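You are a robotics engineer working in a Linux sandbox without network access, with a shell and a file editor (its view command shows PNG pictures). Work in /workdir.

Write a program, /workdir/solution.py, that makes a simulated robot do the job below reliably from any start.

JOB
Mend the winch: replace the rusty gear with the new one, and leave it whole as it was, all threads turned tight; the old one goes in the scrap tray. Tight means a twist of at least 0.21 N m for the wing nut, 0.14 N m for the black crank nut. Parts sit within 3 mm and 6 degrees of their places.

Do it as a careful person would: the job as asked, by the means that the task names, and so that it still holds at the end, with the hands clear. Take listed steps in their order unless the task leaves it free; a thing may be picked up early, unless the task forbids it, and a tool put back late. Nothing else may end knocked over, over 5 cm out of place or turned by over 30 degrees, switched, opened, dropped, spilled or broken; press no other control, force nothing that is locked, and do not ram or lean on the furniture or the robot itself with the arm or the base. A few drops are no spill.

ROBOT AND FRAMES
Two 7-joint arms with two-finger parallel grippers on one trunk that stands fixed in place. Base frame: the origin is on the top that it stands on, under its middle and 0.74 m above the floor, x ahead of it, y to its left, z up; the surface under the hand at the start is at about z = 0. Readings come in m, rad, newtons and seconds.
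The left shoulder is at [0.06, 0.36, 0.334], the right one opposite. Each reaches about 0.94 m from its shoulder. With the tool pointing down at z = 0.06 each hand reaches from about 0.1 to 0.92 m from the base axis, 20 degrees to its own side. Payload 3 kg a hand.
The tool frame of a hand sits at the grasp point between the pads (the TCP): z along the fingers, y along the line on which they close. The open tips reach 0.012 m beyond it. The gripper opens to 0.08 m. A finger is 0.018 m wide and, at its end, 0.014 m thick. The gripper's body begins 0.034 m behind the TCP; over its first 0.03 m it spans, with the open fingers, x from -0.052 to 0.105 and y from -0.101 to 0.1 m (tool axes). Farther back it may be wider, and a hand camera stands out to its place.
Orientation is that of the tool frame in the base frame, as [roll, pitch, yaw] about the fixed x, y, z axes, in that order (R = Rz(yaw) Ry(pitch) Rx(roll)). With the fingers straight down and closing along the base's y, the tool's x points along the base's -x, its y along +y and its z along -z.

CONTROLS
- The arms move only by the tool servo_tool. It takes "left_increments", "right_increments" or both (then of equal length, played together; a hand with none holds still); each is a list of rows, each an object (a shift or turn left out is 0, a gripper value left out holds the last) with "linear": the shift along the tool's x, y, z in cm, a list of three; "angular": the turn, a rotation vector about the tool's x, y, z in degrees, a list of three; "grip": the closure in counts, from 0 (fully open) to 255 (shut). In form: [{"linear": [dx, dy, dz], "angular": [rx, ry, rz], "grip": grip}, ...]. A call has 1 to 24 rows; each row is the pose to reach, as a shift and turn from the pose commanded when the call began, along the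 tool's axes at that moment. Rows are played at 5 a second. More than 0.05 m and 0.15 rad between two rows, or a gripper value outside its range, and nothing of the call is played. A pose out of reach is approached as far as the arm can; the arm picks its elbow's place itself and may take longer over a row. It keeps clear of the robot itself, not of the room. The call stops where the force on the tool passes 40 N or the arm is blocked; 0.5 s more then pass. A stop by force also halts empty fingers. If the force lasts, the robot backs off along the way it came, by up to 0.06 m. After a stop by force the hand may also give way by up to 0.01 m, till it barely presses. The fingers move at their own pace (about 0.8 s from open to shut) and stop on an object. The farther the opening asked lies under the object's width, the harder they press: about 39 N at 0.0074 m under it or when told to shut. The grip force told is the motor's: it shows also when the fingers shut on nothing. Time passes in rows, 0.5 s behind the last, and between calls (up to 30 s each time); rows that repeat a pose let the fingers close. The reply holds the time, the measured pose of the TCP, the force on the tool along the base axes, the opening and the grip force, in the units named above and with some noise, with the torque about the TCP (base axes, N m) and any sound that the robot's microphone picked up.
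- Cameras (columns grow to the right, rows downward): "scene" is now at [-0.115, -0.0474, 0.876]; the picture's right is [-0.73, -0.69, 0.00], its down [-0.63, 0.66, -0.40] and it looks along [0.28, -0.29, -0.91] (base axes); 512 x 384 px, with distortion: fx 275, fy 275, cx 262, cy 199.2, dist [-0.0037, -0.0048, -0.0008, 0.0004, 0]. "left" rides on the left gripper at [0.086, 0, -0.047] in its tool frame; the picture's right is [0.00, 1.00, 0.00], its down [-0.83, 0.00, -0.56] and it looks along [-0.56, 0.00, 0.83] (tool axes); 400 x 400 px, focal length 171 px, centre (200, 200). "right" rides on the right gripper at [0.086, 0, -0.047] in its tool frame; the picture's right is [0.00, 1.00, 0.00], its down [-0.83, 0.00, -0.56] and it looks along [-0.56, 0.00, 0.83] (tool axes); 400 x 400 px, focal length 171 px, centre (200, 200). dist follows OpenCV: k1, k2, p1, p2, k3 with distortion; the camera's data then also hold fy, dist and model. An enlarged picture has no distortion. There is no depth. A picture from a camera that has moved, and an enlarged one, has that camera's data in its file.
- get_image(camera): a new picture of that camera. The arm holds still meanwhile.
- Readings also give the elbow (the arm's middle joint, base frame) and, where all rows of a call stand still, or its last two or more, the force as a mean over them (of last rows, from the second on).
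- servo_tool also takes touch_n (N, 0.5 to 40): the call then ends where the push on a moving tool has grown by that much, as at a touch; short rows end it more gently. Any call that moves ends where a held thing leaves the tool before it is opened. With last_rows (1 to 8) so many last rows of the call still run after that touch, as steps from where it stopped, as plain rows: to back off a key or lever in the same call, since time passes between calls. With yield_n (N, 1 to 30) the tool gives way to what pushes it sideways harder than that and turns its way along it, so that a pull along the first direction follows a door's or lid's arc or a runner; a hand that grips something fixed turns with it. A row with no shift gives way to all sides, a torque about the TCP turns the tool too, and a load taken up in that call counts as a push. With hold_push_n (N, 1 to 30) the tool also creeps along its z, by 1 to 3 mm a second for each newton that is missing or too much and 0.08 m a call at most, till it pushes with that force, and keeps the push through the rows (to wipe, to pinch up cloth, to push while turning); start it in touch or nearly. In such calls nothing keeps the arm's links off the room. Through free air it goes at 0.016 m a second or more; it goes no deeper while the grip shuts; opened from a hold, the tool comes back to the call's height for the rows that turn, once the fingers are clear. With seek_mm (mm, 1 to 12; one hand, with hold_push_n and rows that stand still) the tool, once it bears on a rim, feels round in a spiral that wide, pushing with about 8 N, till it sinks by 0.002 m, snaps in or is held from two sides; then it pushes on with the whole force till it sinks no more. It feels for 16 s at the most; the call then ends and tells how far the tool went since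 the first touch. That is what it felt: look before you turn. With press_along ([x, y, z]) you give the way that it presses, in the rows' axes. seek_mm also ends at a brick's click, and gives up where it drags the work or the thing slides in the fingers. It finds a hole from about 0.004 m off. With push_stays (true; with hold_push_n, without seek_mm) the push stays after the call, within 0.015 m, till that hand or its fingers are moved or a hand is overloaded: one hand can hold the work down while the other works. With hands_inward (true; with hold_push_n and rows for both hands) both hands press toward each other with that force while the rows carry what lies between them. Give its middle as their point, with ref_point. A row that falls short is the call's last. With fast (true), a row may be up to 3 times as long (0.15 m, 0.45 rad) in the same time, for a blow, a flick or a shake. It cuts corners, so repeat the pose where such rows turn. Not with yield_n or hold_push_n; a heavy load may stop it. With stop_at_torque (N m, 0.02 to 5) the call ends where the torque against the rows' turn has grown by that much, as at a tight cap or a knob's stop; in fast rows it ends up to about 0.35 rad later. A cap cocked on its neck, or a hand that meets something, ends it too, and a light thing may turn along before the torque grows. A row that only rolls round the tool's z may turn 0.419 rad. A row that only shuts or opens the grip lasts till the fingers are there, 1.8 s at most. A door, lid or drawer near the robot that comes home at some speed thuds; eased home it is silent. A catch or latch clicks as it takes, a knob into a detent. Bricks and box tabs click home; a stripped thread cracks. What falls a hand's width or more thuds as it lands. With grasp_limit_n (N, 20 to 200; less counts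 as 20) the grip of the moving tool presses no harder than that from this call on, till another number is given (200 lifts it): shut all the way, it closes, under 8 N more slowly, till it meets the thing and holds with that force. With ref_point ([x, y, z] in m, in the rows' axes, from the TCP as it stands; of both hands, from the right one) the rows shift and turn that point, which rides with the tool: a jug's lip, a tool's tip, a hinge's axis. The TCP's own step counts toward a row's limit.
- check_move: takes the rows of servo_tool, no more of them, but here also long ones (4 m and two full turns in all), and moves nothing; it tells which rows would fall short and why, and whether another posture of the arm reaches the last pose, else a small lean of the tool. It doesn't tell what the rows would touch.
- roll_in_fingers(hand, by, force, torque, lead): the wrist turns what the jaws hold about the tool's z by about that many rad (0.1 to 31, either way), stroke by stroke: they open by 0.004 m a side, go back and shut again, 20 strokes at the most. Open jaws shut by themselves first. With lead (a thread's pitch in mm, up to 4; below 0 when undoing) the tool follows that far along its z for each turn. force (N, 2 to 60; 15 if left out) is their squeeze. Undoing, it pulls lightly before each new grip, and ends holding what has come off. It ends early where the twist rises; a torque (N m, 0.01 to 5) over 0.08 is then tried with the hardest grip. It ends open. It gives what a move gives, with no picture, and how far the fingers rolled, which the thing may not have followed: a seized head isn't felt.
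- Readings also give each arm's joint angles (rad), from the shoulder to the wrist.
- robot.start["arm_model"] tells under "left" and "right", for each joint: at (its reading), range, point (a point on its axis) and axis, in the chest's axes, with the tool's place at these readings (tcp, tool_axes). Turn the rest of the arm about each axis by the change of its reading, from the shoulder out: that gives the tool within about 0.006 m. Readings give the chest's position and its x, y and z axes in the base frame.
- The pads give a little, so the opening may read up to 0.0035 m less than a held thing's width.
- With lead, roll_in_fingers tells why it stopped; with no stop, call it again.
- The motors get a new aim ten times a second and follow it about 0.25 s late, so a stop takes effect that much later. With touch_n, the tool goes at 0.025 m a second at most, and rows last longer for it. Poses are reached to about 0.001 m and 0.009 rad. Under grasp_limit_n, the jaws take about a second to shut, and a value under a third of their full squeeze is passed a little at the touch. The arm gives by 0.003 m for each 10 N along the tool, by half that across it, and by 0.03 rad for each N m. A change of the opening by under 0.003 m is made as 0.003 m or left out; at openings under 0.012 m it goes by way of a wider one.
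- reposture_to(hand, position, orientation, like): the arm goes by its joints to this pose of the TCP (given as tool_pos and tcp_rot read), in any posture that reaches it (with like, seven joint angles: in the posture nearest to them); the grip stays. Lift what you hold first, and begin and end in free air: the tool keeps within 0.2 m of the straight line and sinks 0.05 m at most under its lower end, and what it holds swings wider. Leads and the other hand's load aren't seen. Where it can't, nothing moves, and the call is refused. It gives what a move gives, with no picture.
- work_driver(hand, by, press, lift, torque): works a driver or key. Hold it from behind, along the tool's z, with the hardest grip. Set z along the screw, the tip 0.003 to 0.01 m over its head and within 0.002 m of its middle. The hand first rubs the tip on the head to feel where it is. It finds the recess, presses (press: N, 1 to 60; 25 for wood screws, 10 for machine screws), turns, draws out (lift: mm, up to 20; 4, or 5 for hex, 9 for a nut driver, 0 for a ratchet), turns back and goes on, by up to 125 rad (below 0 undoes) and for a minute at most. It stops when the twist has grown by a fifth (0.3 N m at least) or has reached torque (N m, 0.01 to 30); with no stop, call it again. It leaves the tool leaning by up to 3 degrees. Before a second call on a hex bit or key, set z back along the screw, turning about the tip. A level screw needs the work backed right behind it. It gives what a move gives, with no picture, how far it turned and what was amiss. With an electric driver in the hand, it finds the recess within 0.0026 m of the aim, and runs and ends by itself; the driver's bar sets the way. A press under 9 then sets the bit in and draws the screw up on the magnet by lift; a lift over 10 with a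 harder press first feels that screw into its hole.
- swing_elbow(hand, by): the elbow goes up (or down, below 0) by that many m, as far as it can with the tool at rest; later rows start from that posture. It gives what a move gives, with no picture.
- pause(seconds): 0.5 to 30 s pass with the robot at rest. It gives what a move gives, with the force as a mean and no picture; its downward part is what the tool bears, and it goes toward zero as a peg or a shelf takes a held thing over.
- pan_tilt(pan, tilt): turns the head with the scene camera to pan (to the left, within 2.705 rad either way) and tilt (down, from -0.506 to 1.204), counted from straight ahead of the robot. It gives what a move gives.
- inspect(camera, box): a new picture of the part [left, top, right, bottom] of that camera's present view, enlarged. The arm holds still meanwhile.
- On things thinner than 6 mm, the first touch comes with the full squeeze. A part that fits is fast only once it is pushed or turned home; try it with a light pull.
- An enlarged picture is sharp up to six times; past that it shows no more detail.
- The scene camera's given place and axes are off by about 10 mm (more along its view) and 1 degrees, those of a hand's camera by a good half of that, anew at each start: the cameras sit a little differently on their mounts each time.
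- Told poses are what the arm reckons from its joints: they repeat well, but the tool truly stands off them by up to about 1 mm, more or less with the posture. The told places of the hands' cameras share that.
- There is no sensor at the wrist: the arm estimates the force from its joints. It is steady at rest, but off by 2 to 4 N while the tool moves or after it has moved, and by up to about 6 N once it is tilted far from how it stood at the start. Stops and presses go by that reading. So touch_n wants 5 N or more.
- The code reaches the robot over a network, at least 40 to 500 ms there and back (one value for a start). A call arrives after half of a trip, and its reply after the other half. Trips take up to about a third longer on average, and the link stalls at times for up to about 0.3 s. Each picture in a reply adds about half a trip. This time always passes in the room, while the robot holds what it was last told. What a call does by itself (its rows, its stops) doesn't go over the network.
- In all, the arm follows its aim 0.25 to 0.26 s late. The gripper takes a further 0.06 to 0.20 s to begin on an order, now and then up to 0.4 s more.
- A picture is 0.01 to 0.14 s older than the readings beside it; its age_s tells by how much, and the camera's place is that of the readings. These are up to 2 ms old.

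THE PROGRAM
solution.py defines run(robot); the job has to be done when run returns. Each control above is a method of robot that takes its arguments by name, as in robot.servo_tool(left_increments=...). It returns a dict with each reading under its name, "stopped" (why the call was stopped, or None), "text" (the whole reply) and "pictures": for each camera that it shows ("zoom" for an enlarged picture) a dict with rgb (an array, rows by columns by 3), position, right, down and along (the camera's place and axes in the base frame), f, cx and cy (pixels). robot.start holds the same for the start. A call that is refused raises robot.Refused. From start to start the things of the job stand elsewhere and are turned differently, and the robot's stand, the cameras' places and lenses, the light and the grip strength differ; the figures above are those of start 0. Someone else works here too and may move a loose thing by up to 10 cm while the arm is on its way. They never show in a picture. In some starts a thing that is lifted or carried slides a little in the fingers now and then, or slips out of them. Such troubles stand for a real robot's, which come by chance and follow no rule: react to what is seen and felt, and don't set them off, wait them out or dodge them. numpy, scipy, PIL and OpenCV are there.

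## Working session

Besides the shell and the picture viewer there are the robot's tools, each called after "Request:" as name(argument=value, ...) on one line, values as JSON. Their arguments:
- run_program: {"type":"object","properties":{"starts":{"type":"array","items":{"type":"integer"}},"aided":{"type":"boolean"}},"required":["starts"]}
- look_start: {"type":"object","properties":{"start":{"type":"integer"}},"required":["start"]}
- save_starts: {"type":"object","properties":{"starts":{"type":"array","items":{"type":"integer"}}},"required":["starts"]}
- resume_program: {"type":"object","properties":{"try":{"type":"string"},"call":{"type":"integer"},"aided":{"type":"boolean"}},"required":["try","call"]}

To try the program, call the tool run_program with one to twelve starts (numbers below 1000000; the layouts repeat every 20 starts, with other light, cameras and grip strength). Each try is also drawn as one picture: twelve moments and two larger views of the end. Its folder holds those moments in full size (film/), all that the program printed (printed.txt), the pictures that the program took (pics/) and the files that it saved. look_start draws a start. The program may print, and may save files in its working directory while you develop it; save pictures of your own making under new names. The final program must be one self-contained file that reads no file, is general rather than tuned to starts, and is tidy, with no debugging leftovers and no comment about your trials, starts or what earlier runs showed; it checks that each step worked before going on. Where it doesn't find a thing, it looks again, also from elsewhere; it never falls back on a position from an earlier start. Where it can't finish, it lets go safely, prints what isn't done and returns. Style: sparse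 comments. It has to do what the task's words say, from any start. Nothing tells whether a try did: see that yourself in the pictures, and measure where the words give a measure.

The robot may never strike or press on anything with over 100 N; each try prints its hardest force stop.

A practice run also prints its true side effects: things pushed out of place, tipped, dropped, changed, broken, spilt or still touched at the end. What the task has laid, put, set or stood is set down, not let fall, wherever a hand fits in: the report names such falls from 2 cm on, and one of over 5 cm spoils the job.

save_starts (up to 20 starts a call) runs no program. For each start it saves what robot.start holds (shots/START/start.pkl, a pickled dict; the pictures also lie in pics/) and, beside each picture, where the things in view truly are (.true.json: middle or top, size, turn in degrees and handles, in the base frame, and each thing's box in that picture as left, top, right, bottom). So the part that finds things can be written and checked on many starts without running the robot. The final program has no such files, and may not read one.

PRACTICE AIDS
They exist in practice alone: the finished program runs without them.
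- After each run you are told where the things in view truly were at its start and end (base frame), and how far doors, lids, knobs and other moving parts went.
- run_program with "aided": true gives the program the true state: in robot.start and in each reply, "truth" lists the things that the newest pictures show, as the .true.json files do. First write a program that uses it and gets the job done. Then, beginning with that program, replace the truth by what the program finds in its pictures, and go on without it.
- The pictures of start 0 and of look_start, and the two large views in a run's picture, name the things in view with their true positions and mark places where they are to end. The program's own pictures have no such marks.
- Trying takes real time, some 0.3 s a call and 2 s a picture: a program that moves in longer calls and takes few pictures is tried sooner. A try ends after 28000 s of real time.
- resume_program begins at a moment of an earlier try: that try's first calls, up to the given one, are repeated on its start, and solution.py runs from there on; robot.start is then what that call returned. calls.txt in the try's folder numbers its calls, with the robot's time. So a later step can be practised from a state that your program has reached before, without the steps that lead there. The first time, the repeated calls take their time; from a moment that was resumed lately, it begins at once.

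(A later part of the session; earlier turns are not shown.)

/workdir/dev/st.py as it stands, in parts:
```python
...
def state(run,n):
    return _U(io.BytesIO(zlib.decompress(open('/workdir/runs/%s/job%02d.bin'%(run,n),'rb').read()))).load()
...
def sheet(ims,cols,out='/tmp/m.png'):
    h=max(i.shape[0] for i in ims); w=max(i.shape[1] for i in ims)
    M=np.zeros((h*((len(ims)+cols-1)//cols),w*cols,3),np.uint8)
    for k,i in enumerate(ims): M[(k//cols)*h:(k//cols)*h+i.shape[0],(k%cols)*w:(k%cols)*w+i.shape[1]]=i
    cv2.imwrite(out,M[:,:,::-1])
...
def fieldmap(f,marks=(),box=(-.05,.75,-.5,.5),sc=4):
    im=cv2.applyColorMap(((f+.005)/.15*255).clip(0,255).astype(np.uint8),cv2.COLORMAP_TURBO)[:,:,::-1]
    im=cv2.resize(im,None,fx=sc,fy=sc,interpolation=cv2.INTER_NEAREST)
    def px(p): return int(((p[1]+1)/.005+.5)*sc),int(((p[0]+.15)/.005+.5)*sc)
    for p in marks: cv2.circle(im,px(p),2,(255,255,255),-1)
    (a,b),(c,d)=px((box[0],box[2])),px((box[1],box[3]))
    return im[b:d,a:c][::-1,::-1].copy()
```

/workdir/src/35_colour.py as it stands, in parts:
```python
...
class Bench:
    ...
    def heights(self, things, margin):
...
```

```bash
cd /workdir && cat src/35_colour.py src/50_things.py src/60_eyes.py
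```

```text
def colours(view):
    """Masks of the colours that matter, judged against the bench's wood."""
    logs = np.log(view.image + 8)
    red, blue, light = logs[..., 0] - logs[..., 1], logs[..., 2] - logs[..., 1], logs.mean(2)
    woody = (abs(red - 0.2) < 0.12) & (abs(blue + 0.37) < 0.16)
    usual = [np.median(c[woody]) for c in (red, blue, light)] if woody.mean() > 0.03 else (0.2, -0.37, 4.6)
    red, blue, light = red - usual[0], blue - usual[1], light - usual[2]
    pale = (abs(red + 0.17) < 0.12) & (blue > 0.17) & (blue < 0.56)
    return {'wood': (abs(red) < 0.08) & (abs(blue - 0.01) < 0.15),
            'blue': (red < -0.26) & (blue > 0.56),
            'gold': blue < -0.33,
            'red': (red > 0.38) & (blue > -0.15),
            'rust': (red > 0.12) & (blue > -0.05) & (light < -0.2),
            'black': (red < 0.05) & (blue > 0.1) & (blue < 0.6) & (light < -0.45),
            'steel': pale & (light > -0.45)}


def blobs(view, colour, z, least, most):
    """The pixels in the middle of the patches of a colour, largest first, whose area (m2) at height z is in that range."""
    mask = cv2.morphologyEx(colours(view)[colour].astype(np.uint8), cv2.MORPH_CLOSE, np.ones((5, 5), np.uint8))
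    _, _, stats, middles = cv2.connectedComponentsWithStats(mask)
    found = []
    for pixels, uv in sorted(zip(stats[1:, cv2.CC_STAT_AREA], middles[1:] + 0.5), key=lambda patch: -patch[0]):
        point = view.on_level(uv, z)
        if pixels > 5 and least < pixels / view.scale(point) ** 2 < most and -0.05 < point[0] < 0.7 and abs(point[1]) < 0.8:
            found.append(uv)
    return found


def colour_share(view, colour, shape, T):
    mask = view.cover(shape, T)
    return colours(view)[colour][mask].sum() / max(mask.sum(), 1)


class Bench:
    """A map of the bench from above. What isn't seen as bare wood is taken to rise steeply."""
    CELL, ORIGIN = 0.005, np.array([-0.15, -1.0])

    def __init__(self):
        x, y = np.meshgrid(np.arange(-0.15, 0.8, self.CELL), np.arange(-1.0, 1.0, self.CELL), indexing='ij')
        self.cells = np.stack([x, y, 0 * x], -1)
        self.bare = np.zeros(x.shape, bool)

    def learn(self, *views):
        for view in views:
            uv = view.project(self.cells)
            wood = sample(colours(view)['wood'].astype(np.float32), uv.clip(-10, 2000)) > 0.5
            near = self.distance(view.camera()[:3, 3]) < 0.55
            self.bare |= cv2.morphologyEx((wood & near & view.inside(uv)).astype(np.uint8), cv2.MORPH_OPEN, np.ones((3, 3), np.uint8)) > 0

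    def is_bare(self, point):
        return self.bare[self.distance(point) < 0.05].mean() > 0.8

    def distance(self, point):
        return np.linalg.norm(self.cells[..., :2] - point[:2], axis=2)

    def index(self, points):
        cells = np.round((points[..., :2] - self.ORIGIN) / self.CELL).astype(np.int32)
        return cells.clip(0, np.array(self.bare.shape, np.int32) - 1)

    def footprint(self, points, margin=0.0):
        mask = cv2.fillConvexPoly(np.zeros(self.bare.shape, np.uint8), cv2.convexHull(self.index(points)[:, ::-1].copy()), 1)
        return self.widened(mask, margin) > 0

    def widened(self, field, margin):
        return cv2.dilate(field, cv2.getStructuringElement(cv2.MORPH_ELLIPSE, (2 * round(margin / self.CELL) + 1,) * 2))

    def heights(self, things, margin):
        strange = cv2.morphologyEx((~self.bare).astype(np.uint8), cv2.MORPH_OPEN, np.ones((4, 4), np.uint8))
        depth = cv2.distanceTransform(strange, cv2.DIST_L2, 5) * self.CELL
        depth = cv2.dilate(depth, np.ones((1, 25), np.uint8))
        field = np.where(strange, np.minimum(2 * depth, 0.27), -0.0005).astype(np.float32)
        field[np.flatnonzero(self.bare.sum(1) > 60).max(initial=0) + 1:] = 0.27  # a wall may rise behind the bench
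        for shape, T in things:
            for _, hull in shape.solids:
                points = apply(T, hull)
                field[self.footprint(points) & (field < points[:, 2].max())] = points[:, 2].max()
        return self.widened(field, margin)

    def overlap(self, field, poses, points):
        """How deep the points reach into the field at each of the poses."""
        world = points @ poses[:, :3, :3].transpose(0, 2, 1) + poses[:, None, :3, 3]
        cells = self.index(world)
        return (field[cells[..., 0], cells[..., 1]] - world[..., 2]).max(1)


# How freely a pose may be fitted: three shifts (m) and three turns (rad).
ON_BENCH = 0.005, 0.005, 0.0003, 0.003, 0.003, 0.2
FALLEN = 0.005, 0.005, 0.001, 0.15, 0.15, 0.2
PROPPED = 0.005, 0.005, 0.005, 0.3, 0.3, 0.3
ON_PIN = 0.0005, 0.0005, 0.002, 0.035, 0.035, 0.3
IN_HAND = 0.001, 0.0005, 0.001, 0.005, 0.02, 0.01
SLID = 0.002, 0.0005, 0.004, 0.01, 0.1, 0.02
THREAD = 12 * PI  # the length of the winch's threads
GAP = 0.014  # by how much the fingers open wider than what they take


class Thing:
    """Something that the job needs; period is the turn after which it looks the same."""

    def __init__(self, name, shape, colour, period):
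        self.name, self.shape, self.colour, self.period = name, shape, colour, period
        self.pose, self.lost, self.falls = None, False, ()

    def corners(self):
        return apply(self.pose, self.shape.corners())

    def outline(self):
        return np.concatenate([self.shape.corners(), self.shape.edges[::5, 0]])

    def extent(self):
        return norm(np.ptp(self.shape.corners(), axis=0)) / 2

    def turns(self, span, step=0.003):
        """Turns about z to try within that span, each moving the thing's rim by step."""
        step /= np.linalg.norm(self.shape.corners()[:, :2], axis=1).max()
        return grid(min(span, self.period / 2), step, ([1],))[:, 0]

    def resting(self, R):
        """The pose in which the thing lies on the origin with that orientation, and the height of its middle."""
        corners = self.shape.corners() @ R.T
        low, high = corners.min(0), corners.max(0)
        return pose(-np.r_[(low + high)[:2] / 2, low[2]], R), (high - low)[2] / 2


class Part(Thing):
    """A thing that the fingers take at grip, with the hand at one of the yaws; falls are the turns that lay it over."""

    def __init__(self, name, shape, colour, period, seat, grip, yaws, falls=(), waist=0.0, lever=0.01, sag=0.0):
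        super().__init__(name, shape, colour, period)
        self.seat, self.grip, self.yaws = pose(seat), np.array(grip), np.radians(yaws)
        self.falls, self.waist = falls, waist  # fallen over, it is held at its waist
        self.lever = lever  # how far from its axis it has to fit
        self.sag = pose(R=turn(-sag * X))  # how it hangs on its seat
        self.in_hand = None

    def fallen(self):
        return self.pose is not None and lean(self.pose) > 0.4

    def toppling(self):
        """The level axis about which the part has fallen over."""
        across = self.pose[:3, 0 if abs(self.pose[2, 2]) > 0.9 or self.period != 2 * PI else 1] * [1, 1, 0]
        return unit(across * (1 if np.cross(Z, self.pose[:3, 2]) @ across >= 0 else -1))

    def holds(self, anyhow=False):
        """Poses of the tool on the part that serve to fit it or stand it up; with anyhow, only to move it on the bench."""
        frame, grip, yaws = np.eye(4), self.grip, self.yaws
        ways = itertools.product(yaws, [0])
        if self.fallen():
            p, axis = apply(self.pose, self.waist * Z), self.toppling()
            p[2] = max(p[2], self.corners()[:, 2].min() + 0.013)
            frame, grip, yaws = inverse(self.pose) @ level(p, math.atan2(-axis[0], axis[1])), 0 * Z, ()
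            ways = (0, 0.78), (PI, -0.5)
        if anyhow:
            ways = itertools.product(yaws if len(yaws) > 2 else np.arange(12) * PI / 6, TILTS)
        holds = [frame @ hand(grip + (0.009 * math.sin(abs(tilt)) + 0.012 * (math.cos(tilt) - 1)) * Z, yaw) @ pose(R=turn(tilt * Y))
                 for yaw, tilt in ways]
        return [hold for hold in holds if apply(inverse(hold), self.shape.corners())[:, 2].min() > -0.03 and 0 < self.span(hold) < 0.06]

    def stances(self, anyhow=False):
        """How it may be set down: upright, or, if it has fallen over, as nearly so as the hand gets it."""
        if not self.fallen():
            return [np.eye(4)]
        angles = [0] if anyhow else np.minimum(lean(self.pose) - np.array([0, 0.25, 0.5]), [1.6, 1.35, 1.1])
        return [self.resting(turn(-angle * self.toppling()) @ self.pose[:3, :3])[0] for angle in angles]

    def span(self, hold):
        """How wide the part is between the pads."""
        ticks = np.arange(-0.05, 0.05, 0.0004)
        points = apply(hold, grid(0.009, 0.003, (X, Z))[:, None] + 0.002 * Z + ticks[:, None] * Y)
        inside = sum((points @ planes[:, :3].T + planes[:, 3] < 0).all(2).any(0) for planes, _ in self.shape.solids)
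        return np.ptp(ticks[inside > 0]) if inside.any() else 0.0


class Nut(Part):
    """A threaded part. Open fingers drive wings after some play, and rise by hop to turn back over them."""

    def __init__(self, *part, pitch, tight, play=0.0, hop=0.0):
        super().__init__(*part)
        self.pitch, self.tight, self.play, self.hop = pitch, tight, play, hop
        self.width = self.span(hand(self.grip, 0))
        self.opening = self.width + 0.011
        self.driving = self.opening if play else 0.0
        self.undone = 0.0  # rad from its tight place

    def height(self, turned=0.0):
        return np.clip(self.undone + turned, 0, THREAD) * self.pitch / (2 * PI)


def gear(name, colour):
    return Part(name, gear_shape(), colour, PI / 3, (SPINDLE, 0, 0.012), (0, 0, 0.085), range(30, 360, 60), [1.6 * X], 0.062)


def wing_nut(x):
    falls = [turn_vector(UPRIGHT[:3, :3] @ turn(roll * Z)) for roll in (-0.35, 0, 0.35)] + [2.1 * X, PI * X]
    return Nut('wing nut', wing_shape(), 'steel', PI, (x, 0, 0.058), (0, 0, 0.024), (0, 180), falls, 0.012,
               pitch=0.001, tight=0.21, play=0.5, hop=0.01)


def black_nut():
    return Nut('black nut', knob_shape(), 'black', 0, (SPINDLE, 0, 0.1), (0, 0, 0.0155), range(0, 360, 30), [1.57 * X, PI * X], 0.01,
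               pitch=0.00125, tight=0.14)


def crank():
    return Part('crank', crank_shape(), 'steel', 2 * PI, (SPINDLE, 0, 0.0835), (0, 0, 0.0185), (0, 180),
                np.outer([-1.57, -1.0, -0.5, 0.5, 1.0, 1.57], Y), 0.02, sag=0.052)


def cover_plate():
    return Part('cover plate', plate_shape(), 'blue', 2 * PI, (0, 0, 0.054), (-0.03, 0, 0.0155), (0, 180),
                [0.25 * Y, -0.25 * Y], lever=STUD)


class Winch(Part):
    """The frame with the parts that are on it. Whole, it is held by the cover plate, leaning away from the crank."""

    def __init__(self, parts):
        super().__init__('winch', frame_shape(), 'blue', 2 * PI, (0, 0, 0), (0, 0, 0), ())
        self.frame, self.fitted = self.shape, {}
        for part in parts:
            self.take(part, part.seat)

    def take(self, part, seat):
        self.fitted[part], part.pose, part.lost = seat, None, False
        self.rebuild()

    def give_up(self, part):
        part.pose = self.pose @ self.fitted.pop(part)
        self.rebuild()

    def rebuild(self):
        self.shape = Shape().add(self.frame)
        for part, seat in self.fitted.items():
            self.shape.add(part.shape, seat @ part.sag)

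    def covers(self, point):
        return (abs(apply(inverse(self.pose), point)[:2]) < [0.095, 0.05]).all()

    def holds(self, anyhow=False):
        return [pose([x, 0, z], turn(tilt * Y)) @ hand(0 * Z, yaw)
                for x, z, tilt, yaw in ((-0.04, 0.068, -0.2, 0), (-0.04, 0.068, -0.35, PI), (0.083, 0.059, 0.5, PI), (0.083, 0.059, 0.6, 0))]


SEEN = 0.47  # the least support of a thing that is where it is thought to be


class Eyes:
    """Keeps track of where the things are."""

    def __init__(self, robot):
        self.robot, self.bench = robot, Bench()
        self.arms = [Arm(robot, side) for side in ('right', 'left')]
        self.old, self.new = gear('rusty gear', 'rust'), gear('new gear', 'gold')
        self.plate, self.crank, self.knob = cover_plate(), crank(), black_nut()
        self.wings = [wing_nut(-STUD), wing_nut(STUD)]
        self.stack = [self.plate, *self.wings, self.crank, self.knob]
        self.winch = Winch([self.old] + self.stack)
        self.tray = Thing('scrap tray', tray_shape(), 'red', PI)
        self.origin = None  # where the winch belongs

    def where(self, thing):
        return self.winch.pose @ self.winch.fitted[thing] if thing in self.winch.fitted else thing.pose

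    def loose(self, *apart):
        held = [arm.held for arm in self.arms]
        return [thing for thing in [self.winch, self.tray, self.old, self.new] + self.stack
                if thing.pose is not None and thing not in [*held, *apart]]

    def heights(self, *apart, margin=0.015):
        return self.bench.heights([(thing.shape, thing.pose) for thing in self.loose(*apart) if not thing.lost], margin)

    def around(self, thing):
        """The shapes that may hide a thing."""
        held = [(arm.held.shape, arm.at @ arm.held.in_hand) for arm in self.arms if arm.held not in (None, thing)]
        return [(other.shape, other.pose) for other in self.loose(thing) if not other.lost] + held

    def patches(self, view, thing):
        """Where a picture shows the thing's colour, at the height of its middle."""
        z, area = thing.resting(np.eye(3))[1], thing.extent() ** 2
        return [view.on_level(uv, z) for uv in blobs(view, thing.colour, z, 0.1 * area, 3.5 * area)]

    def identify(self, views, thing, point, falls=(), floors=(0,)):
        """The pose that best explains what is seen toward a point, and how well (0 if it isn't the thing)."""
        best, step, others = (0, None), thing.extent() / 25, self.around(thing)
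        for fall, floor in itertools.product([0 * Z, *falls], floors):
            T, z = thing.resting(turn(fall))
            middle = views[0].on_level(views[0].project(point), floor + z) - z * Z
            if len(floors) == 1 or (floor > 0) == self.winch.covers(middle):
                poses = [level(middle, yaw) @ T for yaw in np.arange(0, 2 * PI if fall.any() else thing.period + 0.01, 0.1)]
                T, quality = match(views, thing.shape, poses, grid(12 * step, step), step, FALLEN if fall.any() else ON_BENCH, others)
                share = np.mean([colour_share(view, thing.colour, thing.shape, T) for view in views])
                twin = any(other.name == thing.name and norm((self.where(other) - T)[:2, 3]) < 0.015
                           for other in self.loose(thing) + list(self.winch.fitted))
                if quality > max(best[0], 0.4) and share > 0.2 and not twin:
                    best = quality, T
        return best

    def spot(self, views, thing):
        """Looks for a standing thing at each patch of its colour; tells whether it is there."""
        tried, found = [], [(0, None)]
        for point in (point for view in views for point in self.patches(view, thing)):
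            near = sorted((view for view in views if view.inside(view.project(point), 10)), key=lambda view: -view.scale(point))[:3]
            if near and found[-1][0] < 0.58 and all(norm(point - other) > thing.extent() / 3 for other in tried):
                tried.append(point)
                found.append(self.identify(near, thing, point))
        thing.pose = max(found, key=lambda entry: entry[0])[1]
        return thing.pose is not None

    def trace(self, view, thing):
        """Refines the pose of a thing on the bench."""
        standing = lean(thing.pose) < 0.1 and thing.pose[2, 3] < 0.002
        for span, reach, step in ((0.04 if thing is self.winch else 0.3, 0.008, 0.001), (0.5, 0.024, 0.002)):
            poses = turned(thing.pose, thing.turns(span, 3 * step))
            T, quality = match([view], thing.shape, poses, grid(reach, step), step, ON_BENCH if standing else FALLEN, self.around(thing))
            if quality > SEEN + 5 * (reach - 0.008):
                thing.pose = level(T[:3, 3] * [1, 1, 0], heading(T)) if standing else T
                return
        thing.lost = True
        raise Setback('the %s is not where it was' % thing.name)

    def trace_fitted(self, view, part):
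        """Refines the turn and height of a part on the winch; tells whether it is seen there."""
        winch, seat = self.winch, self.winch.fitted[part]
        winch.give_up(part)
        found = []
        for span, heights in ((0.1, [-0.001, 0, 0.001]), (PI, np.arange(-0.002, 0.032, 0.001) + part.seat[2, 3] - seat[2, 3])):
            poses = turned(part.pose @ part.sag, part.turns(span))
            found.append(match([view], part.shape, poses, np.outer(heights, Z), 0.001, ON_PIN, self.around(part)))
            if found[0][1] > 0.6:
                break
        T, quality = found[-1] if found[-1][1] > found[0][1] + 0.05 else found[0]
        seen = quality > SEEN and quality * colour_share(view, part.colour, part.shape, T) > 0.16
        if seen:
            z = T[2, 3] if abs(T[2, 3] - seat[2, 3]) > 0.003 else seat[2, 3]
            seat = level(np.r_[seat[:2, 3], z], heading(T) - heading(winch.pose))
        winch.take(part, seat)
        return seen

    def trace_held(self, arm):
        """Looks whether the held part has slid in the fingers, and notes how it sits then."""
        part = arm.held
        view = arm.look(apply(arm.at @ part.in_hand, part.shape.corners()), 0.02)
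        axes, before = view.tool[:3, :3], view.tool @ part.in_hand
        quality = support([view], part.shape, fit([view], part.shape, before, IN_HAND, axes=axes, reaches=(3, 2, 1.5)))
        poses = [view.tool @ pose(R=turn(tilt * Y)) @ part.in_hand for tilt in np.linspace(-0.6, 0.6, 25)]
        T, better = match([view], part.shape, poses, grid(0.012, 0.001, axes.T[::2] * [[0.5], [1]]), 0.001, SLID, axes=axes)
        slid = better > max(0.55, quality + 0.2)
        if slid:
            part.in_hand = inverse(view.tool) @ T
        return slid

    def sight(self, arm, thing):
        """A close look at a thing that is about to be touched, or has just been."""
        fitted = thing in self.winch.fitted
        whole = self.winch if fitted else thing
        view = arm.look(whole.corners(), 0.025)
        self.trace(view, whole)
        if fitted and not self.trace_fitted(view, thing):
            self.winch.give_up(thing)
            thing.lost = True
            raise Setback('the %s is not on the winch' % thing.name)

    def on_seat(self, arm, part):
        """Looks whether a lost part has dropped onto its pin."""
        last = part.pose
        if norm((self.winch.pose @ part.seat - last)[:2, 3]) > 0.04:
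            return False
        view = arm.look(self.winch.corners(), 0.025)
        self.trace(view, self.winch)
        self.winch.take(part, level(part.seat[:3, 3], heading(last) - heading(self.winch.pose)))
        seen = self.trace_fitted(view, part)
        if not seen:
            self.winch.give_up(part)
            part.pose, part.lost = last, True
        return seen

    def guesses(self, arm, thing, reach):
        """Close pictures of the patches of a lost thing's colour within that reach of its last place, each with the pose that fits it."""
        last = thing.pose[:3, 3] * [1, 1, 0]
        wide = arm.look(last + reach * circle(8), thing.extent())
        points = sorted((p for p in self.patches(wide, thing) + [last] if norm(p - last) < reach + thing.extent()), key=lambda p: norm(p - last))
        found = []
        for point in points[:6]:
            view = arm.look(point[None], 2 * thing.extent())
            quality, T = self.identify([view], thing, point, thing.falls, (0, 0.009, 0.058) if len(thing.falls) else (0,))
            if quality:
                found.append((view, T))
            if quality > 0.75:
                break
        return found

    def second_look(self, arm, thing, view, guess):
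        """How well a guess holds from another side, and the pose that both pictures show."""
        views, others, found = [view, arm.look(apply(guess, thing.shape.corners()), 0.025)], self.around(thing), []
        depths = grid(0.02, 0.001, [unit((guess - view.camera())[:3, 3])])
        for shifts, spread, handicap in ((grid(0.003, 0.001), FALLEN if lean(guess) > 0.05 else ON_BENCH, 0), (depths, PROPPED, 0.07)):
            T = match(views, thing.shape, turned(guess, thing.turns(0.2)), shifts, 0.001, spread, others)[0]
            each = [support([one], thing.shape, fit([one], thing.shape, T, np.full(6, 0.001), others, reaches=(3, 2)), others) for one in views]
            found.append(((min(each) + np.mean(each)) / 2 - handicap, T))
        return max(found, key=lambda entry: entry[0])

    def found_at(self, thing, T):
        if thing is self.winch:
            self.origin = T @ inverse(thing.pose) @ self.origin
        thing.pose, thing.lost = T, False
        self.bench.bare |= self.bench.footprint(thing.corners(), 0.01)
```

```bash
cd /workdir && cat src/20_shapes.py && cat dev/log.py dev/show.sh dev/ctx.sh dev/sum.sh dev/resume.py dev/st.py dev/build.sh; ls runs | tail -20
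```

```text
# The winch's axes: x from the drum to the spindle, y toward the crank's handle, z up.
STUD, SPINDLE, DRUM, PIN_TOP = 0.076, 0.029, -0.025, 0.109
UPRIGHT = pose(R=np.array([X, Z, -Y]).T)
SIDEWAYS = pose(R=np.array([Y, Z, X]).T)


def hexagon(flat):
    return circle(6)[:, :2] * flat / math.cos(PI / 6)


def frame_shape():
    s = Shape(0.003).box(-0.0952, 0.0952, -0.0501, 0.0501, 0.0068, 0.0092).rounded().box(-0.094, 0.094, -0.049, 0.049, 0, 0.007, '')
    s.spacing = 0.002
    for x in (-STUD, STUD):
        s.cylinder(x, 0, 0.007, 0.009, 0.054, 'top sides').cylinder(x, 0, 0.0029, 0.054, 0.066, 'sides')
    s.cylinder(DRUM, 0, 0.041, 0.012, 0.024, '').cylinder(DRUM, 0, 0.034, 0.024, 0.0521, 'top')
    s.cylinder(SPINDLE, 0, 0.009, 0.009, 0.012, 'top').cylinder(SPINDLE, 0, 0.0044, 0.012, 0.1, 'sides')
    return s.cylinder(SPINDLE, 0, 0.004, 0.1, 0.109, 'sides')


def plate_shape():
    s = Shape().box(-0.092, 0.092, -0.023, 0.023, 0, 0.004)
    s.box(-0.0498, 0.0498, 0.0234, 0.0258, 0, 0.0116).box(-0.0498, 0.0498, -0.0258, -0.0234, 0, 0.0116)
    for x, radius in ((-STUD, 0.0033), (STUD, 0.0033), (DRUM, 0.0049), (SPINDLE, 0.0117)):
        s.ring(x, 0, radius, 0.004).ring(x, 0, radius, 0, -Z)
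    return s


def gear_shape():
    s = Shape(0.0015).cylinder(0, 0, 0.0135, 0, 0.012, '').cylinder(0, 0, 0.011, 0.012, 0.0715)
    s.prism(hexagon(0.0085), 0.0715, 0.087, 'top sides')
    return s.ring(0, 0, 0.005, 0.087).ring(0, 0, 0.005, 0, -Z)


def knob_shape():
    s = Shape(0.0015, 0.0005).cylinder(0, 0, 0.0148, 0, 0.0148, 'foot sides')
    return s.ring(0, 0, 0.0133, 0.016).ring(0, 0, 0.004, 0, -Z)


def crank_shape():
    s = Shape(0.0015).box(-0.0089, 0.0089, 0.012, 0.085, 0.003, 0.004, 'top foot').rounded()
    s.cylinder(0, 0, 0.0155, 0, 0.016).outline(hexagon(0.0087), 0.016).outline(hexagon(0.0087), 0, -Z)
    return s.cylinder(0, 0.075, 0.0102, 0.01, 0.046, 'sides')


def wing_shape():
    s = Shape(0.001).cylinder(0, 0, 0.0075, 0, 0.01).ring(0, 0, 0.0033, 0.01).ring(0, 0, 0.0033, 0, -Z)
    profile = np.array([[7.5, 3.3], [16, 9.3], [16.5, 17], [14.8, 18.7], [10.3, 18.8], [6.2, 10]]) / 1000
    blade = Shape(0.001).prism(profile, -0.0016, 0.0016, 'top foot')
    return s.add(blade, UPRIGHT).add(blade, level(0 * Z, PI) @ UPRIGHT)


def tray_shape():
    arcs = circle(12)[:, :2]
    outer, inner = (np.sign(arcs) * [0.0635, 0.0482] + radius * arcs for radius in (0.0119, 0.0099))
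    s = Shape(0.004, 0.001).prism(outer, 0.003, 0.0345, 'top foot').rounded().outline(inner, 0.0345)
    s.solids.clear()
    for x, y in ((-0.075, -0.06), (0.073, 0.058)):
        s.box(x, x + 0.002, -0.054, 0.054, 0, 0.0345, '').box(-0.069, 0.069, y, y + 0.002, 0, 0.0345, '')
    return s.prism(outer, 0, 0.004, '')


def finger_shape(width):
    """The clear edges of both fingers in the tool's axes; lengths in mm from the pad's face."""
    lines = (((9, 1, 10.1), (9, 13, 10.1)), ((9, 9.5, -4), (9, 9.5, 9)), ((9, 14.35, -4), (9, 14.35, 9)),
             ((-9, 1, -4.75), (-9, 7, -4.75)), ((-9, 0.25, -4.5), (-9, 0.25, 1)), ((-8, 8, -5.5), (8, 8, -5.5)),
             ((9, 15.9, -5.5), (9, 23.6, -17.5)), ((-9, 8, -5.5), (-9, 15.7, -17.5)))
    blocks = (((0.3, -4.7), (14.3, -4.7), (14.3, 10), (0.3, 10)), ((20, -34), (26.5, -34), (26.5, -22), (15.8, -5.5), (8.1, -5.5)))
    s = Shape(0.001)
    for side in (-1, 1):
        for ends in lines:
            a, b = (np.array(ends) / 1000 + width / 2 * Y - 0.0008 * Z) * [1, side, 1]
            s.line(a, b, X, X)
        for corners in blocks:
            corners = (np.array(corners) / 1000 + [width / 2, -0.0005]) * [side, 1]
            s.add(Shape().prism(corners[::side], -0.009, 0.009, ''), SIDEWAYS)
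    return s.box(-0.052, 0.052, -0.1, 0.1, -0.036, -0.034, '')


# ---- development tail: logging and checkpoints ----
import pickle as _pickle, os as _os, traceback as _tb, time as _time
np.set_printoptions(precision=2, suppress=True, linewidth=220)
RESUME = None


class _Log:
    f = None
    calls = 0
    truth = {}
    pic = 0


def log(*a):
    if _Log.f is None:
        _Log.f = open('log.txt', 'w')
    print(*a, file=_Log.f, flush=True)


_print = print


def print(*a, **k):
    if 'file' not in k:
        log('!!', *a)
    _print(*a, **k)


def _pp(T):
    return '[%.1f %.1f %.1f] yaw %.1f lean %.1f' % (*(T[:3, 3] * 1000), math.degrees(heading(T)), math.degrees(lean(T)))


class _Proxy:
    def __init__(self, robot):
        self._r, self.start, self.Refused = robot, robot.start, robot.Refused

    def __getattr__(self, name):
        def call(**kw):
            r = getattr(self._r, name)(**kw)
            _Log.calls += 1
            side = 'left' if 'left_increments' in kw or kw.get('hand') == 'left' or kw.get('camera') == 'left' else 'right' if name != 'pause' else _Log.side
            _Log.side = side
            opts = {k: (len(v) if k.endswith('increments') else round(v, 3) if isinstance(v, float) else v) for k, v in kw.items()}
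            if name == 'pause' and not _Log.every:
                _Log.reply = r
                return r
            s = '  #%d %s %s' % (_Log.calls, name, ' '.join('%s=%s' % (k[:5], v) for k, v in opts.items()))
            if name == 'check_move':
                s += ' ' + r['text'][:160]
            elif side + '_tool_pos' in r and name not in ('inspect', 'get_image'):
                T = pose(r[side + '_tool_pos'], Rotation.from_euler('xyz', r[side + '_tcp_rot']).as_matrix())
                q = r[side + '_joint angles']
                s += ' t%.0f %s f%s tq %.2f w %.1f q3 %.2f q7 %.2f q2 %.2f ey %.2f' % (r['clock'], _pp(T @ FLIP), np.array(r[side + '_ft_force']).round(0), r[side + '_wrist_torque'][2], r[side + '_width'] * 1000, q[2], q[6], q[1], r[side + '_elbow'][1])
                if r['stopped']:
                    s += ' STOP ' + r['stopped'].replace('the force on the tool changed by as much as was asked', 'touch').replace("the commanded pose now lies on the row's line, as far along as the tool got", 'line').replace('stopped in ', '')[:150]
                s += ''.join(' | ' + l for l in r['text'].split('\n') if not l.startswith(('left', 'right', 'chest', 'head', 'clock', 'stopped', 'truth', 'stops so far')) and l.strip())[:200]
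            log(s)
            job = _Log.job
            for arm in job.arms if job and name == 'servo_tool' else ():
                if arm.held and arm.side == side:
                    want = T @ arm.held.in_hand
                    c = arm.held.shape.corners()
                    mid = apply(want, (c.min(0) + c.max(0)) / 2)
                    ts = [t for t in r.get('truth', []) if 'centre' in t and arm.held.name.split()[0] in t['name'] and arm.held.name.split()[-1] == t['name'].split()[-1]]
                    if ts:
                        t = min(ts, key=lambda t: norm(np.array(t['centre']) - mid))
                        d = T[:3, :3].T @ (np.array(t['centre']) - mid) * 1000
                        if norm(d) > 2.5 or abs(t['tilt'] - math.degrees(lean(want))) > 2:
                            log('        SLID?', t['name'], d.round(1), 'tilt', t['tilt'], 'vs %.1f' % math.degrees(lean(want)))
            seen = {}
            for t in r.get('truth', []):
                if 'centre' in t and any(k in t['name'] for k in ('winch', 'gear', 'nut', 'tray')):
                    seen.setdefault(t['name'], []).append(t)
            for n, ts in seen.items():
                now = ' & '.join('%s y%s t%s z%s' % (t['centre'], t['yaw'], t['tilt'], t['foot_top_z'][0]) for t in ts)
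                if now != _Log.truth.get(n) and (name != 'servo_tool' or r['stopped'] or _Log.every):
                    _Log.truth[n] = now
                    log('        T', n, now)
            return r
        return call


_Log.every, _Log.side, _Log.job = False, 'right', None
_match = match


def match(views, shape, poses, *a, **k):
    t = _time.time()
    T, q = _match(views, shape, poses, *a, **k)
    log('     match n%d %s q %.2f (%.1fs)' % (len(shape.edges), _pp(T), q, _time.time() - t))
    return T, q


_support = support


def support(views, shape, T, others=()):
    q = _support(views, shape, T, others)
    if __import__('sys')._getframe(1).f_code.co_name == 'trace_held':
        log('     nominal q %.2f' % q, _pp(T))
    return q


_reconcile = reconcile


def reconcile(views, shape, poses):
    T = _reconcile(views, shape, poses)
    log('     reconciled', _pp(T), ['%.2f/%.2f' % (_support([v], shape, T), _support([v], v.fingers, v.tool)) for v in views])
    return T


def _trace(cls, name):
    inner = getattr(cls, name)

    def outer(self, *a, **k):
        log('   >', name, *[x.name if isinstance(x, Thing) else x.side if isinstance(x, Arm) else '%.4f' % x if isinstance(x, float) else '' for x in a])
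        before = name == 'trace_held' and a[0].held.in_hand
        r = inner(self, *a, **k)
        if name == 'trace_held':
            h = inverse(a[0].held.in_hand) @ FLIP
            d = a[0].held.in_hand @ inverse(before)
            log('     hold', _pp(h), 'slid %s' % r, 'change', d[:3, 3] * 1000, np.degrees(turn_vector(d[:3, :3])), 'world', _pp(a[0].at @ a[0].held.in_hand))
        if name == 'twist':
            log('     twist %.2f at %.0f' % (r, math.degrees(a[0].undone)))
        if name == 'calibrate':
            log('     mount', self.arm.mount.error * 1000, _pp(self.winch.pose))
        if name == 'second_look':
            log('     second %.2f' % r[0], _pp(r[1]))
        if name == 'choose':
            log('     plan', r and (r[0].side, _pp(r[1] @ FLIP), _pp(r[2])))
        return r
    setattr(cls, name, outer)


for _n in 'choose grasp lift set_down trace_held trace_fitted align slide_winch park find recover wiggle calibrate twist start_thread on_seat guesses second_look start_over give_up'.split():
    if hasattr(Job, _n):
        _trace(Job, _n)
_do = Job.do


def _state(job):
    import copy
    robot = job.robot
    job.robot = job.arms[0].robot = job.arms[1].robot = None
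    mod = __import__('sys').modules
    try:
        return _dump(job)
    finally:
        job.robot = job.arms[0].robot = job.arms[1].robot = robot


class _P(_pickle.Pickler):
    def persistent_id(self, o):
        if isinstance(o, type) and globals().get(o.__name__) is o and o.__name__ in ('Job', 'Arm', 'Mount', 'Bench', 'Shape', 'Thing', 'Part', 'Nut', 'Winch'):
            return o.__name__


class _U(_pickle.Unpickler):
    def persistent_load(self, n):
        return globals()[n]


def _dump(o):
    import io, zlib
    b = io.BytesIO()
    _P(b).dump(o)
    return zlib.compress(b.getvalue())


def _logged_do(self, step, *parts):
    _Log.step += 1
    _Log.job = self
    if _Log.step <= _Log.skip:
        return
    log('== step', _Log.step, step.__name__, *[p.name for p in parts], 'after call', _Log.calls)
    open('job%02d.bin' % _Log.step, 'wb').write(_state(self))
    return _do(self, step, *parts)


Job.do = _logged_do
_Log.step = _Log.skip = 0
_run, _init = run, Job.__init__


def _resumed_init(self, robot):
    import io, zlib
    self.__dict__.update(_U(io.BytesIO(zlib.decompress(RESUME[0]))).load().__dict__)
    self.robot = self.arms[0].robot = self.arms[1].robot = robot
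    _Log.skip, _Log.calls = RESUME[1] - 1, RESUME[2]
    self.tray.shape = tray_shape()
    for a, b in zip([self.old, self.new] + self.stack, [gear('rusty gear', 'rust'), gear('new gear', 'gold'), cover_plate(), wing_nut(-STUD), wing_nut(STUD), crank(), black_nut()]):
        a.__dict__.update({k: v for k, v in b.__dict__.items() if k not in ('pose', 'lost', 'seat', 'in_hand', 'undone')})
    _Log.job = self


def run(robot):
    if RESUME:
        Job.__init__ = _resumed_init
    try:
        _run(_Proxy(robot))
    except Exception:
        log(_tb.format_exc())
        print(_tb.format_exc()[-600:])
    print('steps', _Log.step)
#!/bin/bash
# show.sh run first-step [last-step]: condensed log
awk -v a="$2" -v b="${3:-$2}" '/^== step/{s=$3} s>=a&&s<=b' /workdir/runs/$1/log.txt | sed -e 's/servo_tool //; s/ lean / l/; s/ yaw / y/; s/  */ /g; s/ q3 [-0-9.]*//; s/ (right hand)//; s/ (left hand)//' | cut -c1-${W:-170}
#!/bin/bash
# ctx.sh run pattern nth before after
n=$(grep -nE "$2" /workdir/runs/$1/log.txt | sed -n "${3:-1}p" | cut -d: -f1)
sed -n "$((n-${4:-8})),$((n+${5:-3}))p" /workdir/runs/$1/log.txt | grep -v "${X:-^        T}" | sed -e 's/servo_tool //; s/ lean / l/; s/ yaw / y/; s/  */ /g; s/ (right hand)//; s/ (left hand)//; s/ ey [-0-9.]*//; s/ tq [-0-9.]*//; s/ q7 [-0-9.]*//; s/the force on the tool passed its//; s/(the readings are.*//' | cut -c1-${W:-190}
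#!/bin/bash
# sum.sh run-prefix: one block per run
for r in /workdir/runs/$1*; do
 echo "$(basename $r) tw: $(grep -E '^     twist|^== step' $r/log.txt | awk '/^==/{if(t)printf "%s ",t; t=""} /twist/{t=$2"@"$4} END{print t}') wig $(grep -c '> wiggle' $r/log.txt) rep $(grep -c reposture $r/log.txt) slid $(grep -c 'slid True' $r/log.txt)/$(grep -c 'SLID?' $r/log.txt) short $(grep -c 'fall short' $r/log.txt) minq $(grep -A1 -E 'inspect' $r/log.txt | grep -oE 'q 0\.[0-9]+' | sort | head -3 | tr -d 'q' | tr '\n' ' ') $(grep -o 'hardest press.*' $r/log.txt | tail -1) $(grep -oE 'limit at [0-9]+ N' $r/log.txt | tr '\n' ' ')"
done
"""resume.py run step [extras...]: builds a solution that goes on from that step; prints the call to resume at."""
import sys, re, subprocess
run, step = sys.argv[1], int(sys.argv[2])
call = int(re.search(r'== step %d .*after call (\d+)' % step, open('/workdir/runs/%s/log.txt' % run).read())[1])
open('/tmp/resume_tail.py', 'w').write('\nRESUME = (%r, %d, %d)\n' % (open('/workdir/runs/%s/job%02d.bin' % (run, step), 'rb').read(), step, call))
subprocess.run(['/workdir/dev/build.sh', 'dev/log.py', '/tmp/resume_tail.py'] + sys.argv[3:])
print('resume', run, 'call', call)
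import glob,json,sys,os,pickle,zlib,io
for _f in sorted(glob.glob('/workdir/src/*.py')):
    exec(compile(open(_f).read(),_f,'exec'),globals())
np.set_printoptions(precision=4,suppress=True,linewidth=200)
class _U(pickle.Unpickler):
    def persistent_load(self,n): return globals()[n]
def state(run,n):
    return _U(io.BytesIO(zlib.decompress(open('/workdir/runs/%s/job%02d.bin'%(run,n),'rb').read()))).load()
def loadpic(f):
    f=f.replace('.png','').replace('.json','')
    if not f.startswith('/'): f='/workdir/runs/'+f
    p=json.load(open(f+'.json')); p={k:(np.array(v) if isinstance(v,list) else v) for k,v in p.items()}
    p['rgb']=cv2.imread(f+'.png')[:,:,::-1].copy(); p['name']=f
    return p
def sheet(ims,cols,out='/tmp/m.png'):
    h=max(i.shape[0] for i in ims); w=max(i.shape[1] for i in ims)
    M=np.zeros((h*((len(ims)+cols-1)//cols),w*cols,3),np.uint8)
    for k,i in enumerate(ims): M[(k//cols)*h:(k//cols)*h+i.shape[0],(k%cols)*w:(k%cols)*w+i.shape[1]]=i
    cv2.imwrite(out,M[:,:,::-1])
def draw(v,items,sc=2,col=(0,255,0)):
    im=cv2.resize(v.rgb,None,fx=sc,fy=sc,interpolation=cv2.INTER_CUBIC)
    im=(255*(im/255.)**0.7).astype(np.uint8)
    for k,(s,T) in enumerate(items):
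        _,uv,n=v.visible(s,T,[o for j,o in enumerate(items) if j!=k])
        for u in uv: cv2.circle(im,(int((u[0]*sc-.5)*16),int((u[1]*sc-.5)*16)),16,col,-1,cv2.LINE_AA,4)
    return im
def pp(T): return '[%.1f %.1f %.1f] yaw %.1f lean %.1f' % (*(T[:3, 3] * 1000), math.degrees(heading(T)), math.degrees(lean(T)))
import re
def pictures(run):
    """call number -> (file, side, width, step)"""
    files=sorted((f for f in glob.glob('/workdir/runs/%s/pics/*.png'%run) if not os.path.basename(f).startswith('000')),key=lambda f:int(os.path.basename(f).split('_')[0]))
    out={}; at={}; w={'left':.08,'right':.08}; step=0; calls=[]
    for l in open('/workdir/runs/%s/log.txt'%run):
        if l.startswith('== step'): step=int(l.split()[2])
        m=re.match(r'  #(\d+) (\w+) (\w+)=(\w+)',l)
        if not m: continue
        if m[2]=='servo_tool':
            x=re.search(r' w ([-\d.]+)',l)
            if x: w[m[3].strip('_')]=float(x[1])/1000
            x=re.search(r' t\d+ \[(.*?)\]',l)
            if x: at[m[3].strip('_')]=np.array(x[1].split(),float)/1000
        if m[2] in('inspect','get_image'): calls.append((int(m[1]),m[4],w.get(m[4]),step,at.get(m[4])))
    for f,c in zip(files[len(files)-len(calls):],calls): out[c[0]]=(f,)+c[1:]
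    return out
def last_state(run):
    return state(run,int(sorted(glob.glob('/workdir/runs/%s/job*.bin'%run))[-1][-6:-4]))
def getview(run,call,job=None):
    f,side,w,step,at=pictures(run)[call]; job=job or last_state(run)
    return View(loadpic(f),[a for a in job.arms if a.side==side][0].mount,w,at)
Shape.roughness=0.00025
def rectify(v,T,a,b,px=0.0001,grid=0.005):
    xs=np.arange(a[0],a[1],px); ys=np.arange(b[0],b[1],px)
    P=np.stack(np.broadcast_arrays(xs[None],ys[:,None],0*xs[None]),-1)
    im=sample(v.rgb,v.project(apply(T,P))); im=(255*(im/255.)**0.6).astype(np.uint8); o=im.copy()
    for k in range(-100,100):
        x=int((k*grid-a[0])/px); y=int((k*grid-b[0])/px)
        cv2.line(o,(x,0),(x,len(ys)),(0,255,0) if k else (255,0,0),1); cv2.line(o,(0,y),(len(xs),y),(0,255,0) if k else (255,0,0),1)
    im=cv2.addWeighted(im,0.75,o,0.25,0)
    for k in range(-100,100,2):
        x=int((k*grid-a[0])/px); y=int((k*grid-b[0])/px)
        cv2.putText(im,'%g'%round(k*grid*1000),(x,12),0,0.4,(255,255,0)); cv2.putText(im,'%g'%round(k*grid*1000),(0,y),0,0.4,(255,255,0))
    return im
def fieldmap(f,marks=(),box=(-.05,.75,-.5,.5),sc=4):
    im=cv2.applyColorMap(((f+.005)/.15*255).clip(0,255).astype(np.uint8),cv2.COLORMAP_TURBO)[:,:,::-1]
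    im=cv2.resize(im,None,fx=sc,fy=sc,interpolation=cv2.INTER_NEAREST)
    def px(p): return int(((p[1]+1)/.005+.5)*sc),int(((p[0]+.15)/.005+.5)*sc)
    for p in marks: cv2.circle(im,px(p),2,(255,255,255),-1)
    (a,b),(c,d)=px((box[0],box[2])),px((box[1],box[3]))
    return im[b:d,a:c][::-1,::-1].copy()
#!/bin/bash
# build.sh [extra files...]: src layers plus extras -> solution.py
cd /workdir; cat src/*.py "$@" > solution.py; python3 -m py_compile solution.py && wc -l solution.py
026_start116
027_start105
028_start105
029_start105
030_start120
030_start126
030_start127
030_start129
030_start135
030_start138
031_start121
031_start123
031_start124
031_start128
031_start131
031_start133
031_start134
031_start137
031_start138
031_start139
```

```bash
cd /workdir && ls runs/031_start124 runs/031_start124/film | head -50; cat src/30_vision.py | head -120
```

```text
runs/031_start124:
calls.txt
film
film.png
job01.bin
job02.bin
job03.bin
job04.bin
job05.bin
job06.bin
job07.bin
log.txt
pics
printed.txt
solution.py

runs/031_start124/film:
00_0s.png
01_25s.png
02_63s.png
03_86s.png
04_115s.png
05_148s.png
06_189s.png
07_235s.png
08_295s.png
09_364s.png
10_452s.png
11_549s.png


def sample(image, uv):
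    """Bilinear values of image at an (n, k, 2) array of pixel places."""
    uv = (uv - 0.5).astype(np.float32)
    return cv2.remap(image, uv[..., 0], uv[..., 1], cv2.INTER_LINEAR, borderMode=cv2.BORDER_REPLICATE)


class Mount:
    """Where a hand's camera sits on its tool: as told, and the measured correction."""

    def __init__(self, told):
        self.told, self.error = told, np.zeros(6)

    def true(self):
        return self.told @ pose(self.error[:3], turn(self.error[3:]))


def camera_pose(picture):
    axes = np.c_[picture['right'], picture['down'], picture['along']]
    return pose(picture['position'], Rotation.from_matrix(axes).as_matrix())


class View:
    """A picture with its camera; for a hand's camera also the tool's pose and its fingers."""

    def __init__(self, picture, mount=None, width=None, place=None):
        self.rgb = np.ascontiguousarray(picture['rgb'][:, :, :3])
        self.image = cv2.GaussianBlur(self.rgb.astype(np.float32), (0, 0), 0.8)
        self.size = np.array(self.rgb.shape[1::-1])
        self.f, self.centre = picture['f'], np.array([picture['cx'], picture['cy']])
        self.mount, self.told, self.fingers, self.maps = mount, camera_pose(picture), None, {}
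        if mount:
            self.tool = self.told @ inverse(mount.told)
            if place is not None:
                self.tool[:3, 3] = place
            if width is not None:
                self.fingers = finger_shape(width)

    def camera(self):
        return self.tool @ self.mount.true() if self.mount else self.told

    def project(self, points):
        c = apply(inverse(self.camera()), points)
        return self.f * c[..., :2] / np.maximum(c[..., 2:], 1e-3) + self.centre

    def on_level(self, uv, z):
        T = self.camera()
        rays = np.concatenate([(uv - self.centre) / self.f, np.ones(uv.shape[:-1] + (1,))], -1) @ T[:3, :3].T
        return T[:3, 3] + rays * ((z - T[2, 3]) / np.minimum(rays[..., 2:], -1e-3))

    def inside(self, uv, margin=3):
        return ((uv > margin) & (uv < self.size - margin)).all(-1)

    def visible(self, shape, T, others=()):
        """Visible edge points of a shape (its own axes), with their pixels and normals."""
        eye = self.camera()[:3, 3]
        points, tangents = shape.seen_from(apply(inverse(T), eye))
        world = apply(T, points)
        uv = self.project(world)
        along = self.project(apply(T, points + 1e-4 * tangents)) - uv
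        keep = self.inside(uv)
        if self.fingers and shape is not self.fingers:
            others = list(others) + [(self.fingers, self.tool)]
        for other, at in others:
            keep &= ~other.hides(apply(inverse(at), world), apply(inverse(at), eye))
        return points[keep], uv[keep], unit(along[keep])[:, ::-1] * [1, -1]

    def edges(self, uv, normals, reach):
        """The clearest edge near each pixel along its normal: offset and contrast."""
        steps = np.arange(-math.ceil(reach) - 1.5, math.ceil(reach) + 1.6, 0.5)
        line = uv[:, None] + steps[:, None] * normals[:, None]
        along = (normals[:, ::-1] * [1, -1])[:, None]
        values = sum(sample(self.image, line + k * along) for k in (-1.5, 0, 1.5)) / 3
        slope = np.linalg.norm(values[:, 4:] - values[:, :-4], axis=2)
        steps, rows = steps[2:-2], np.arange(len(uv))
        contrast = slope / (values[:, 2:-2].mean(2) + 30)
        peak = (slope[:, 1:-1] >= slope[:, :-2]) & (slope[:, 1:-1] > slope[:, 2:])
        merit = peak * np.sqrt(contrast[:, 1:-1].clip(0, 0.5)) * np.exp(-0.7 * (steps[1:-1] / reach) ** 2)
        best = merit.argmax(1) + 1
        a, b, c = (slope[rows, best + k] for k in (-1, 0, 1))
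        offset = steps[best] + (0.25 * (a - c) / np.minimum(a - 2 * b + c, -1e-6)).clip(-0.5, 0.5)
        return offset, contrast[rows, best] * peak[rows, best - 1]

    def ridges(self, radius):
        """Edge strength for eight directions of the normal, spread by radius pixels."""
        radius = max(1, round(radius))
        if radius not in self.maps:
            gx, gy = (cv2.Sobel(self.image, cv2.CV_32F, k, 1 - k) / 4 for k in (1, 0))
            light = self.image.mean(2) + 30
            slopes = [np.linalg.norm(math.cos(k * PI / 8) * gx + math.sin(k * PI / 8) * gy, axis=2) / light for k in range(8)]
            disc = cv2.getStructuringElement(cv2.MORPH_ELLIPSE, (2 * radius - 1,) * 2)
            strengths = [np.sqrt(((slopes[k] - 1.5 * slopes[k - 4] - 0.03) / 0.2).clip(0, 1)) for k in range(8)]
            maps = np.stack([cv2.GaussianBlur(cv2.dilate(s, disc), (0, 0), 0.3 + radius / 2) for s in strengths])
            maps[:, [0, -1]] = maps[:, :, [0, -1]] = 0
            self.maps[radius] = maps
        return self.maps[radius]

    def scale(self, point):
        """Pixels a metre at that point."""
        return self.f / max(0.03, apply(inverse(self.camera()), point)[2])

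    def cover(self, shape, T):
        """Mask of the pixels that the shape fills."""
        mask = np.zeros(self.rgb.shape[:2], np.uint8)
        for _, hull in shape.solids:
            corners = self.project(apply(T, hull)).clip(-5000, 5000)
            cv2.fillConvexPoly(mask, cv2.convexHull(corners.astype(np.int32)), 1)
        return mask > 0


def grid(span, step, axes=(X, Y)):
    ticks = np.arange(-round(span / step), round(span / step) + 1) * step
    return np.stack(np.meshgrid(*[ticks] * len(axes)), -1).reshape(-1, len(axes)) @ np.array(axes)


def search(views, shape, poses, shifts, step, others=()):
    """Each pose at its best shift, as (score, pose), the best first."""
    ranked = []
    for T in poses:
```

```bash
cd /workdir && cat > /tmp/f1.py <<'EOF'
import sys; sys.path.insert(0,'/workdir/dev')
from st import *
ims=[]
for run in ('031_start124','031_start121','031_start138','031_start131','031_start133','031_start139'):
    job=state(run,4)
    f=job.heights(margin=0)
    im=fieldmap(f,box=(-.1,.79,-.9,.9),sc=2)
    cv2.putText(im,run,(5,15),0,0.5,(255,255,255))
    ims.append(im)
sheet(ims,2)
EOF
python3 /tmp/f1.py
```

```text
(no output)
```

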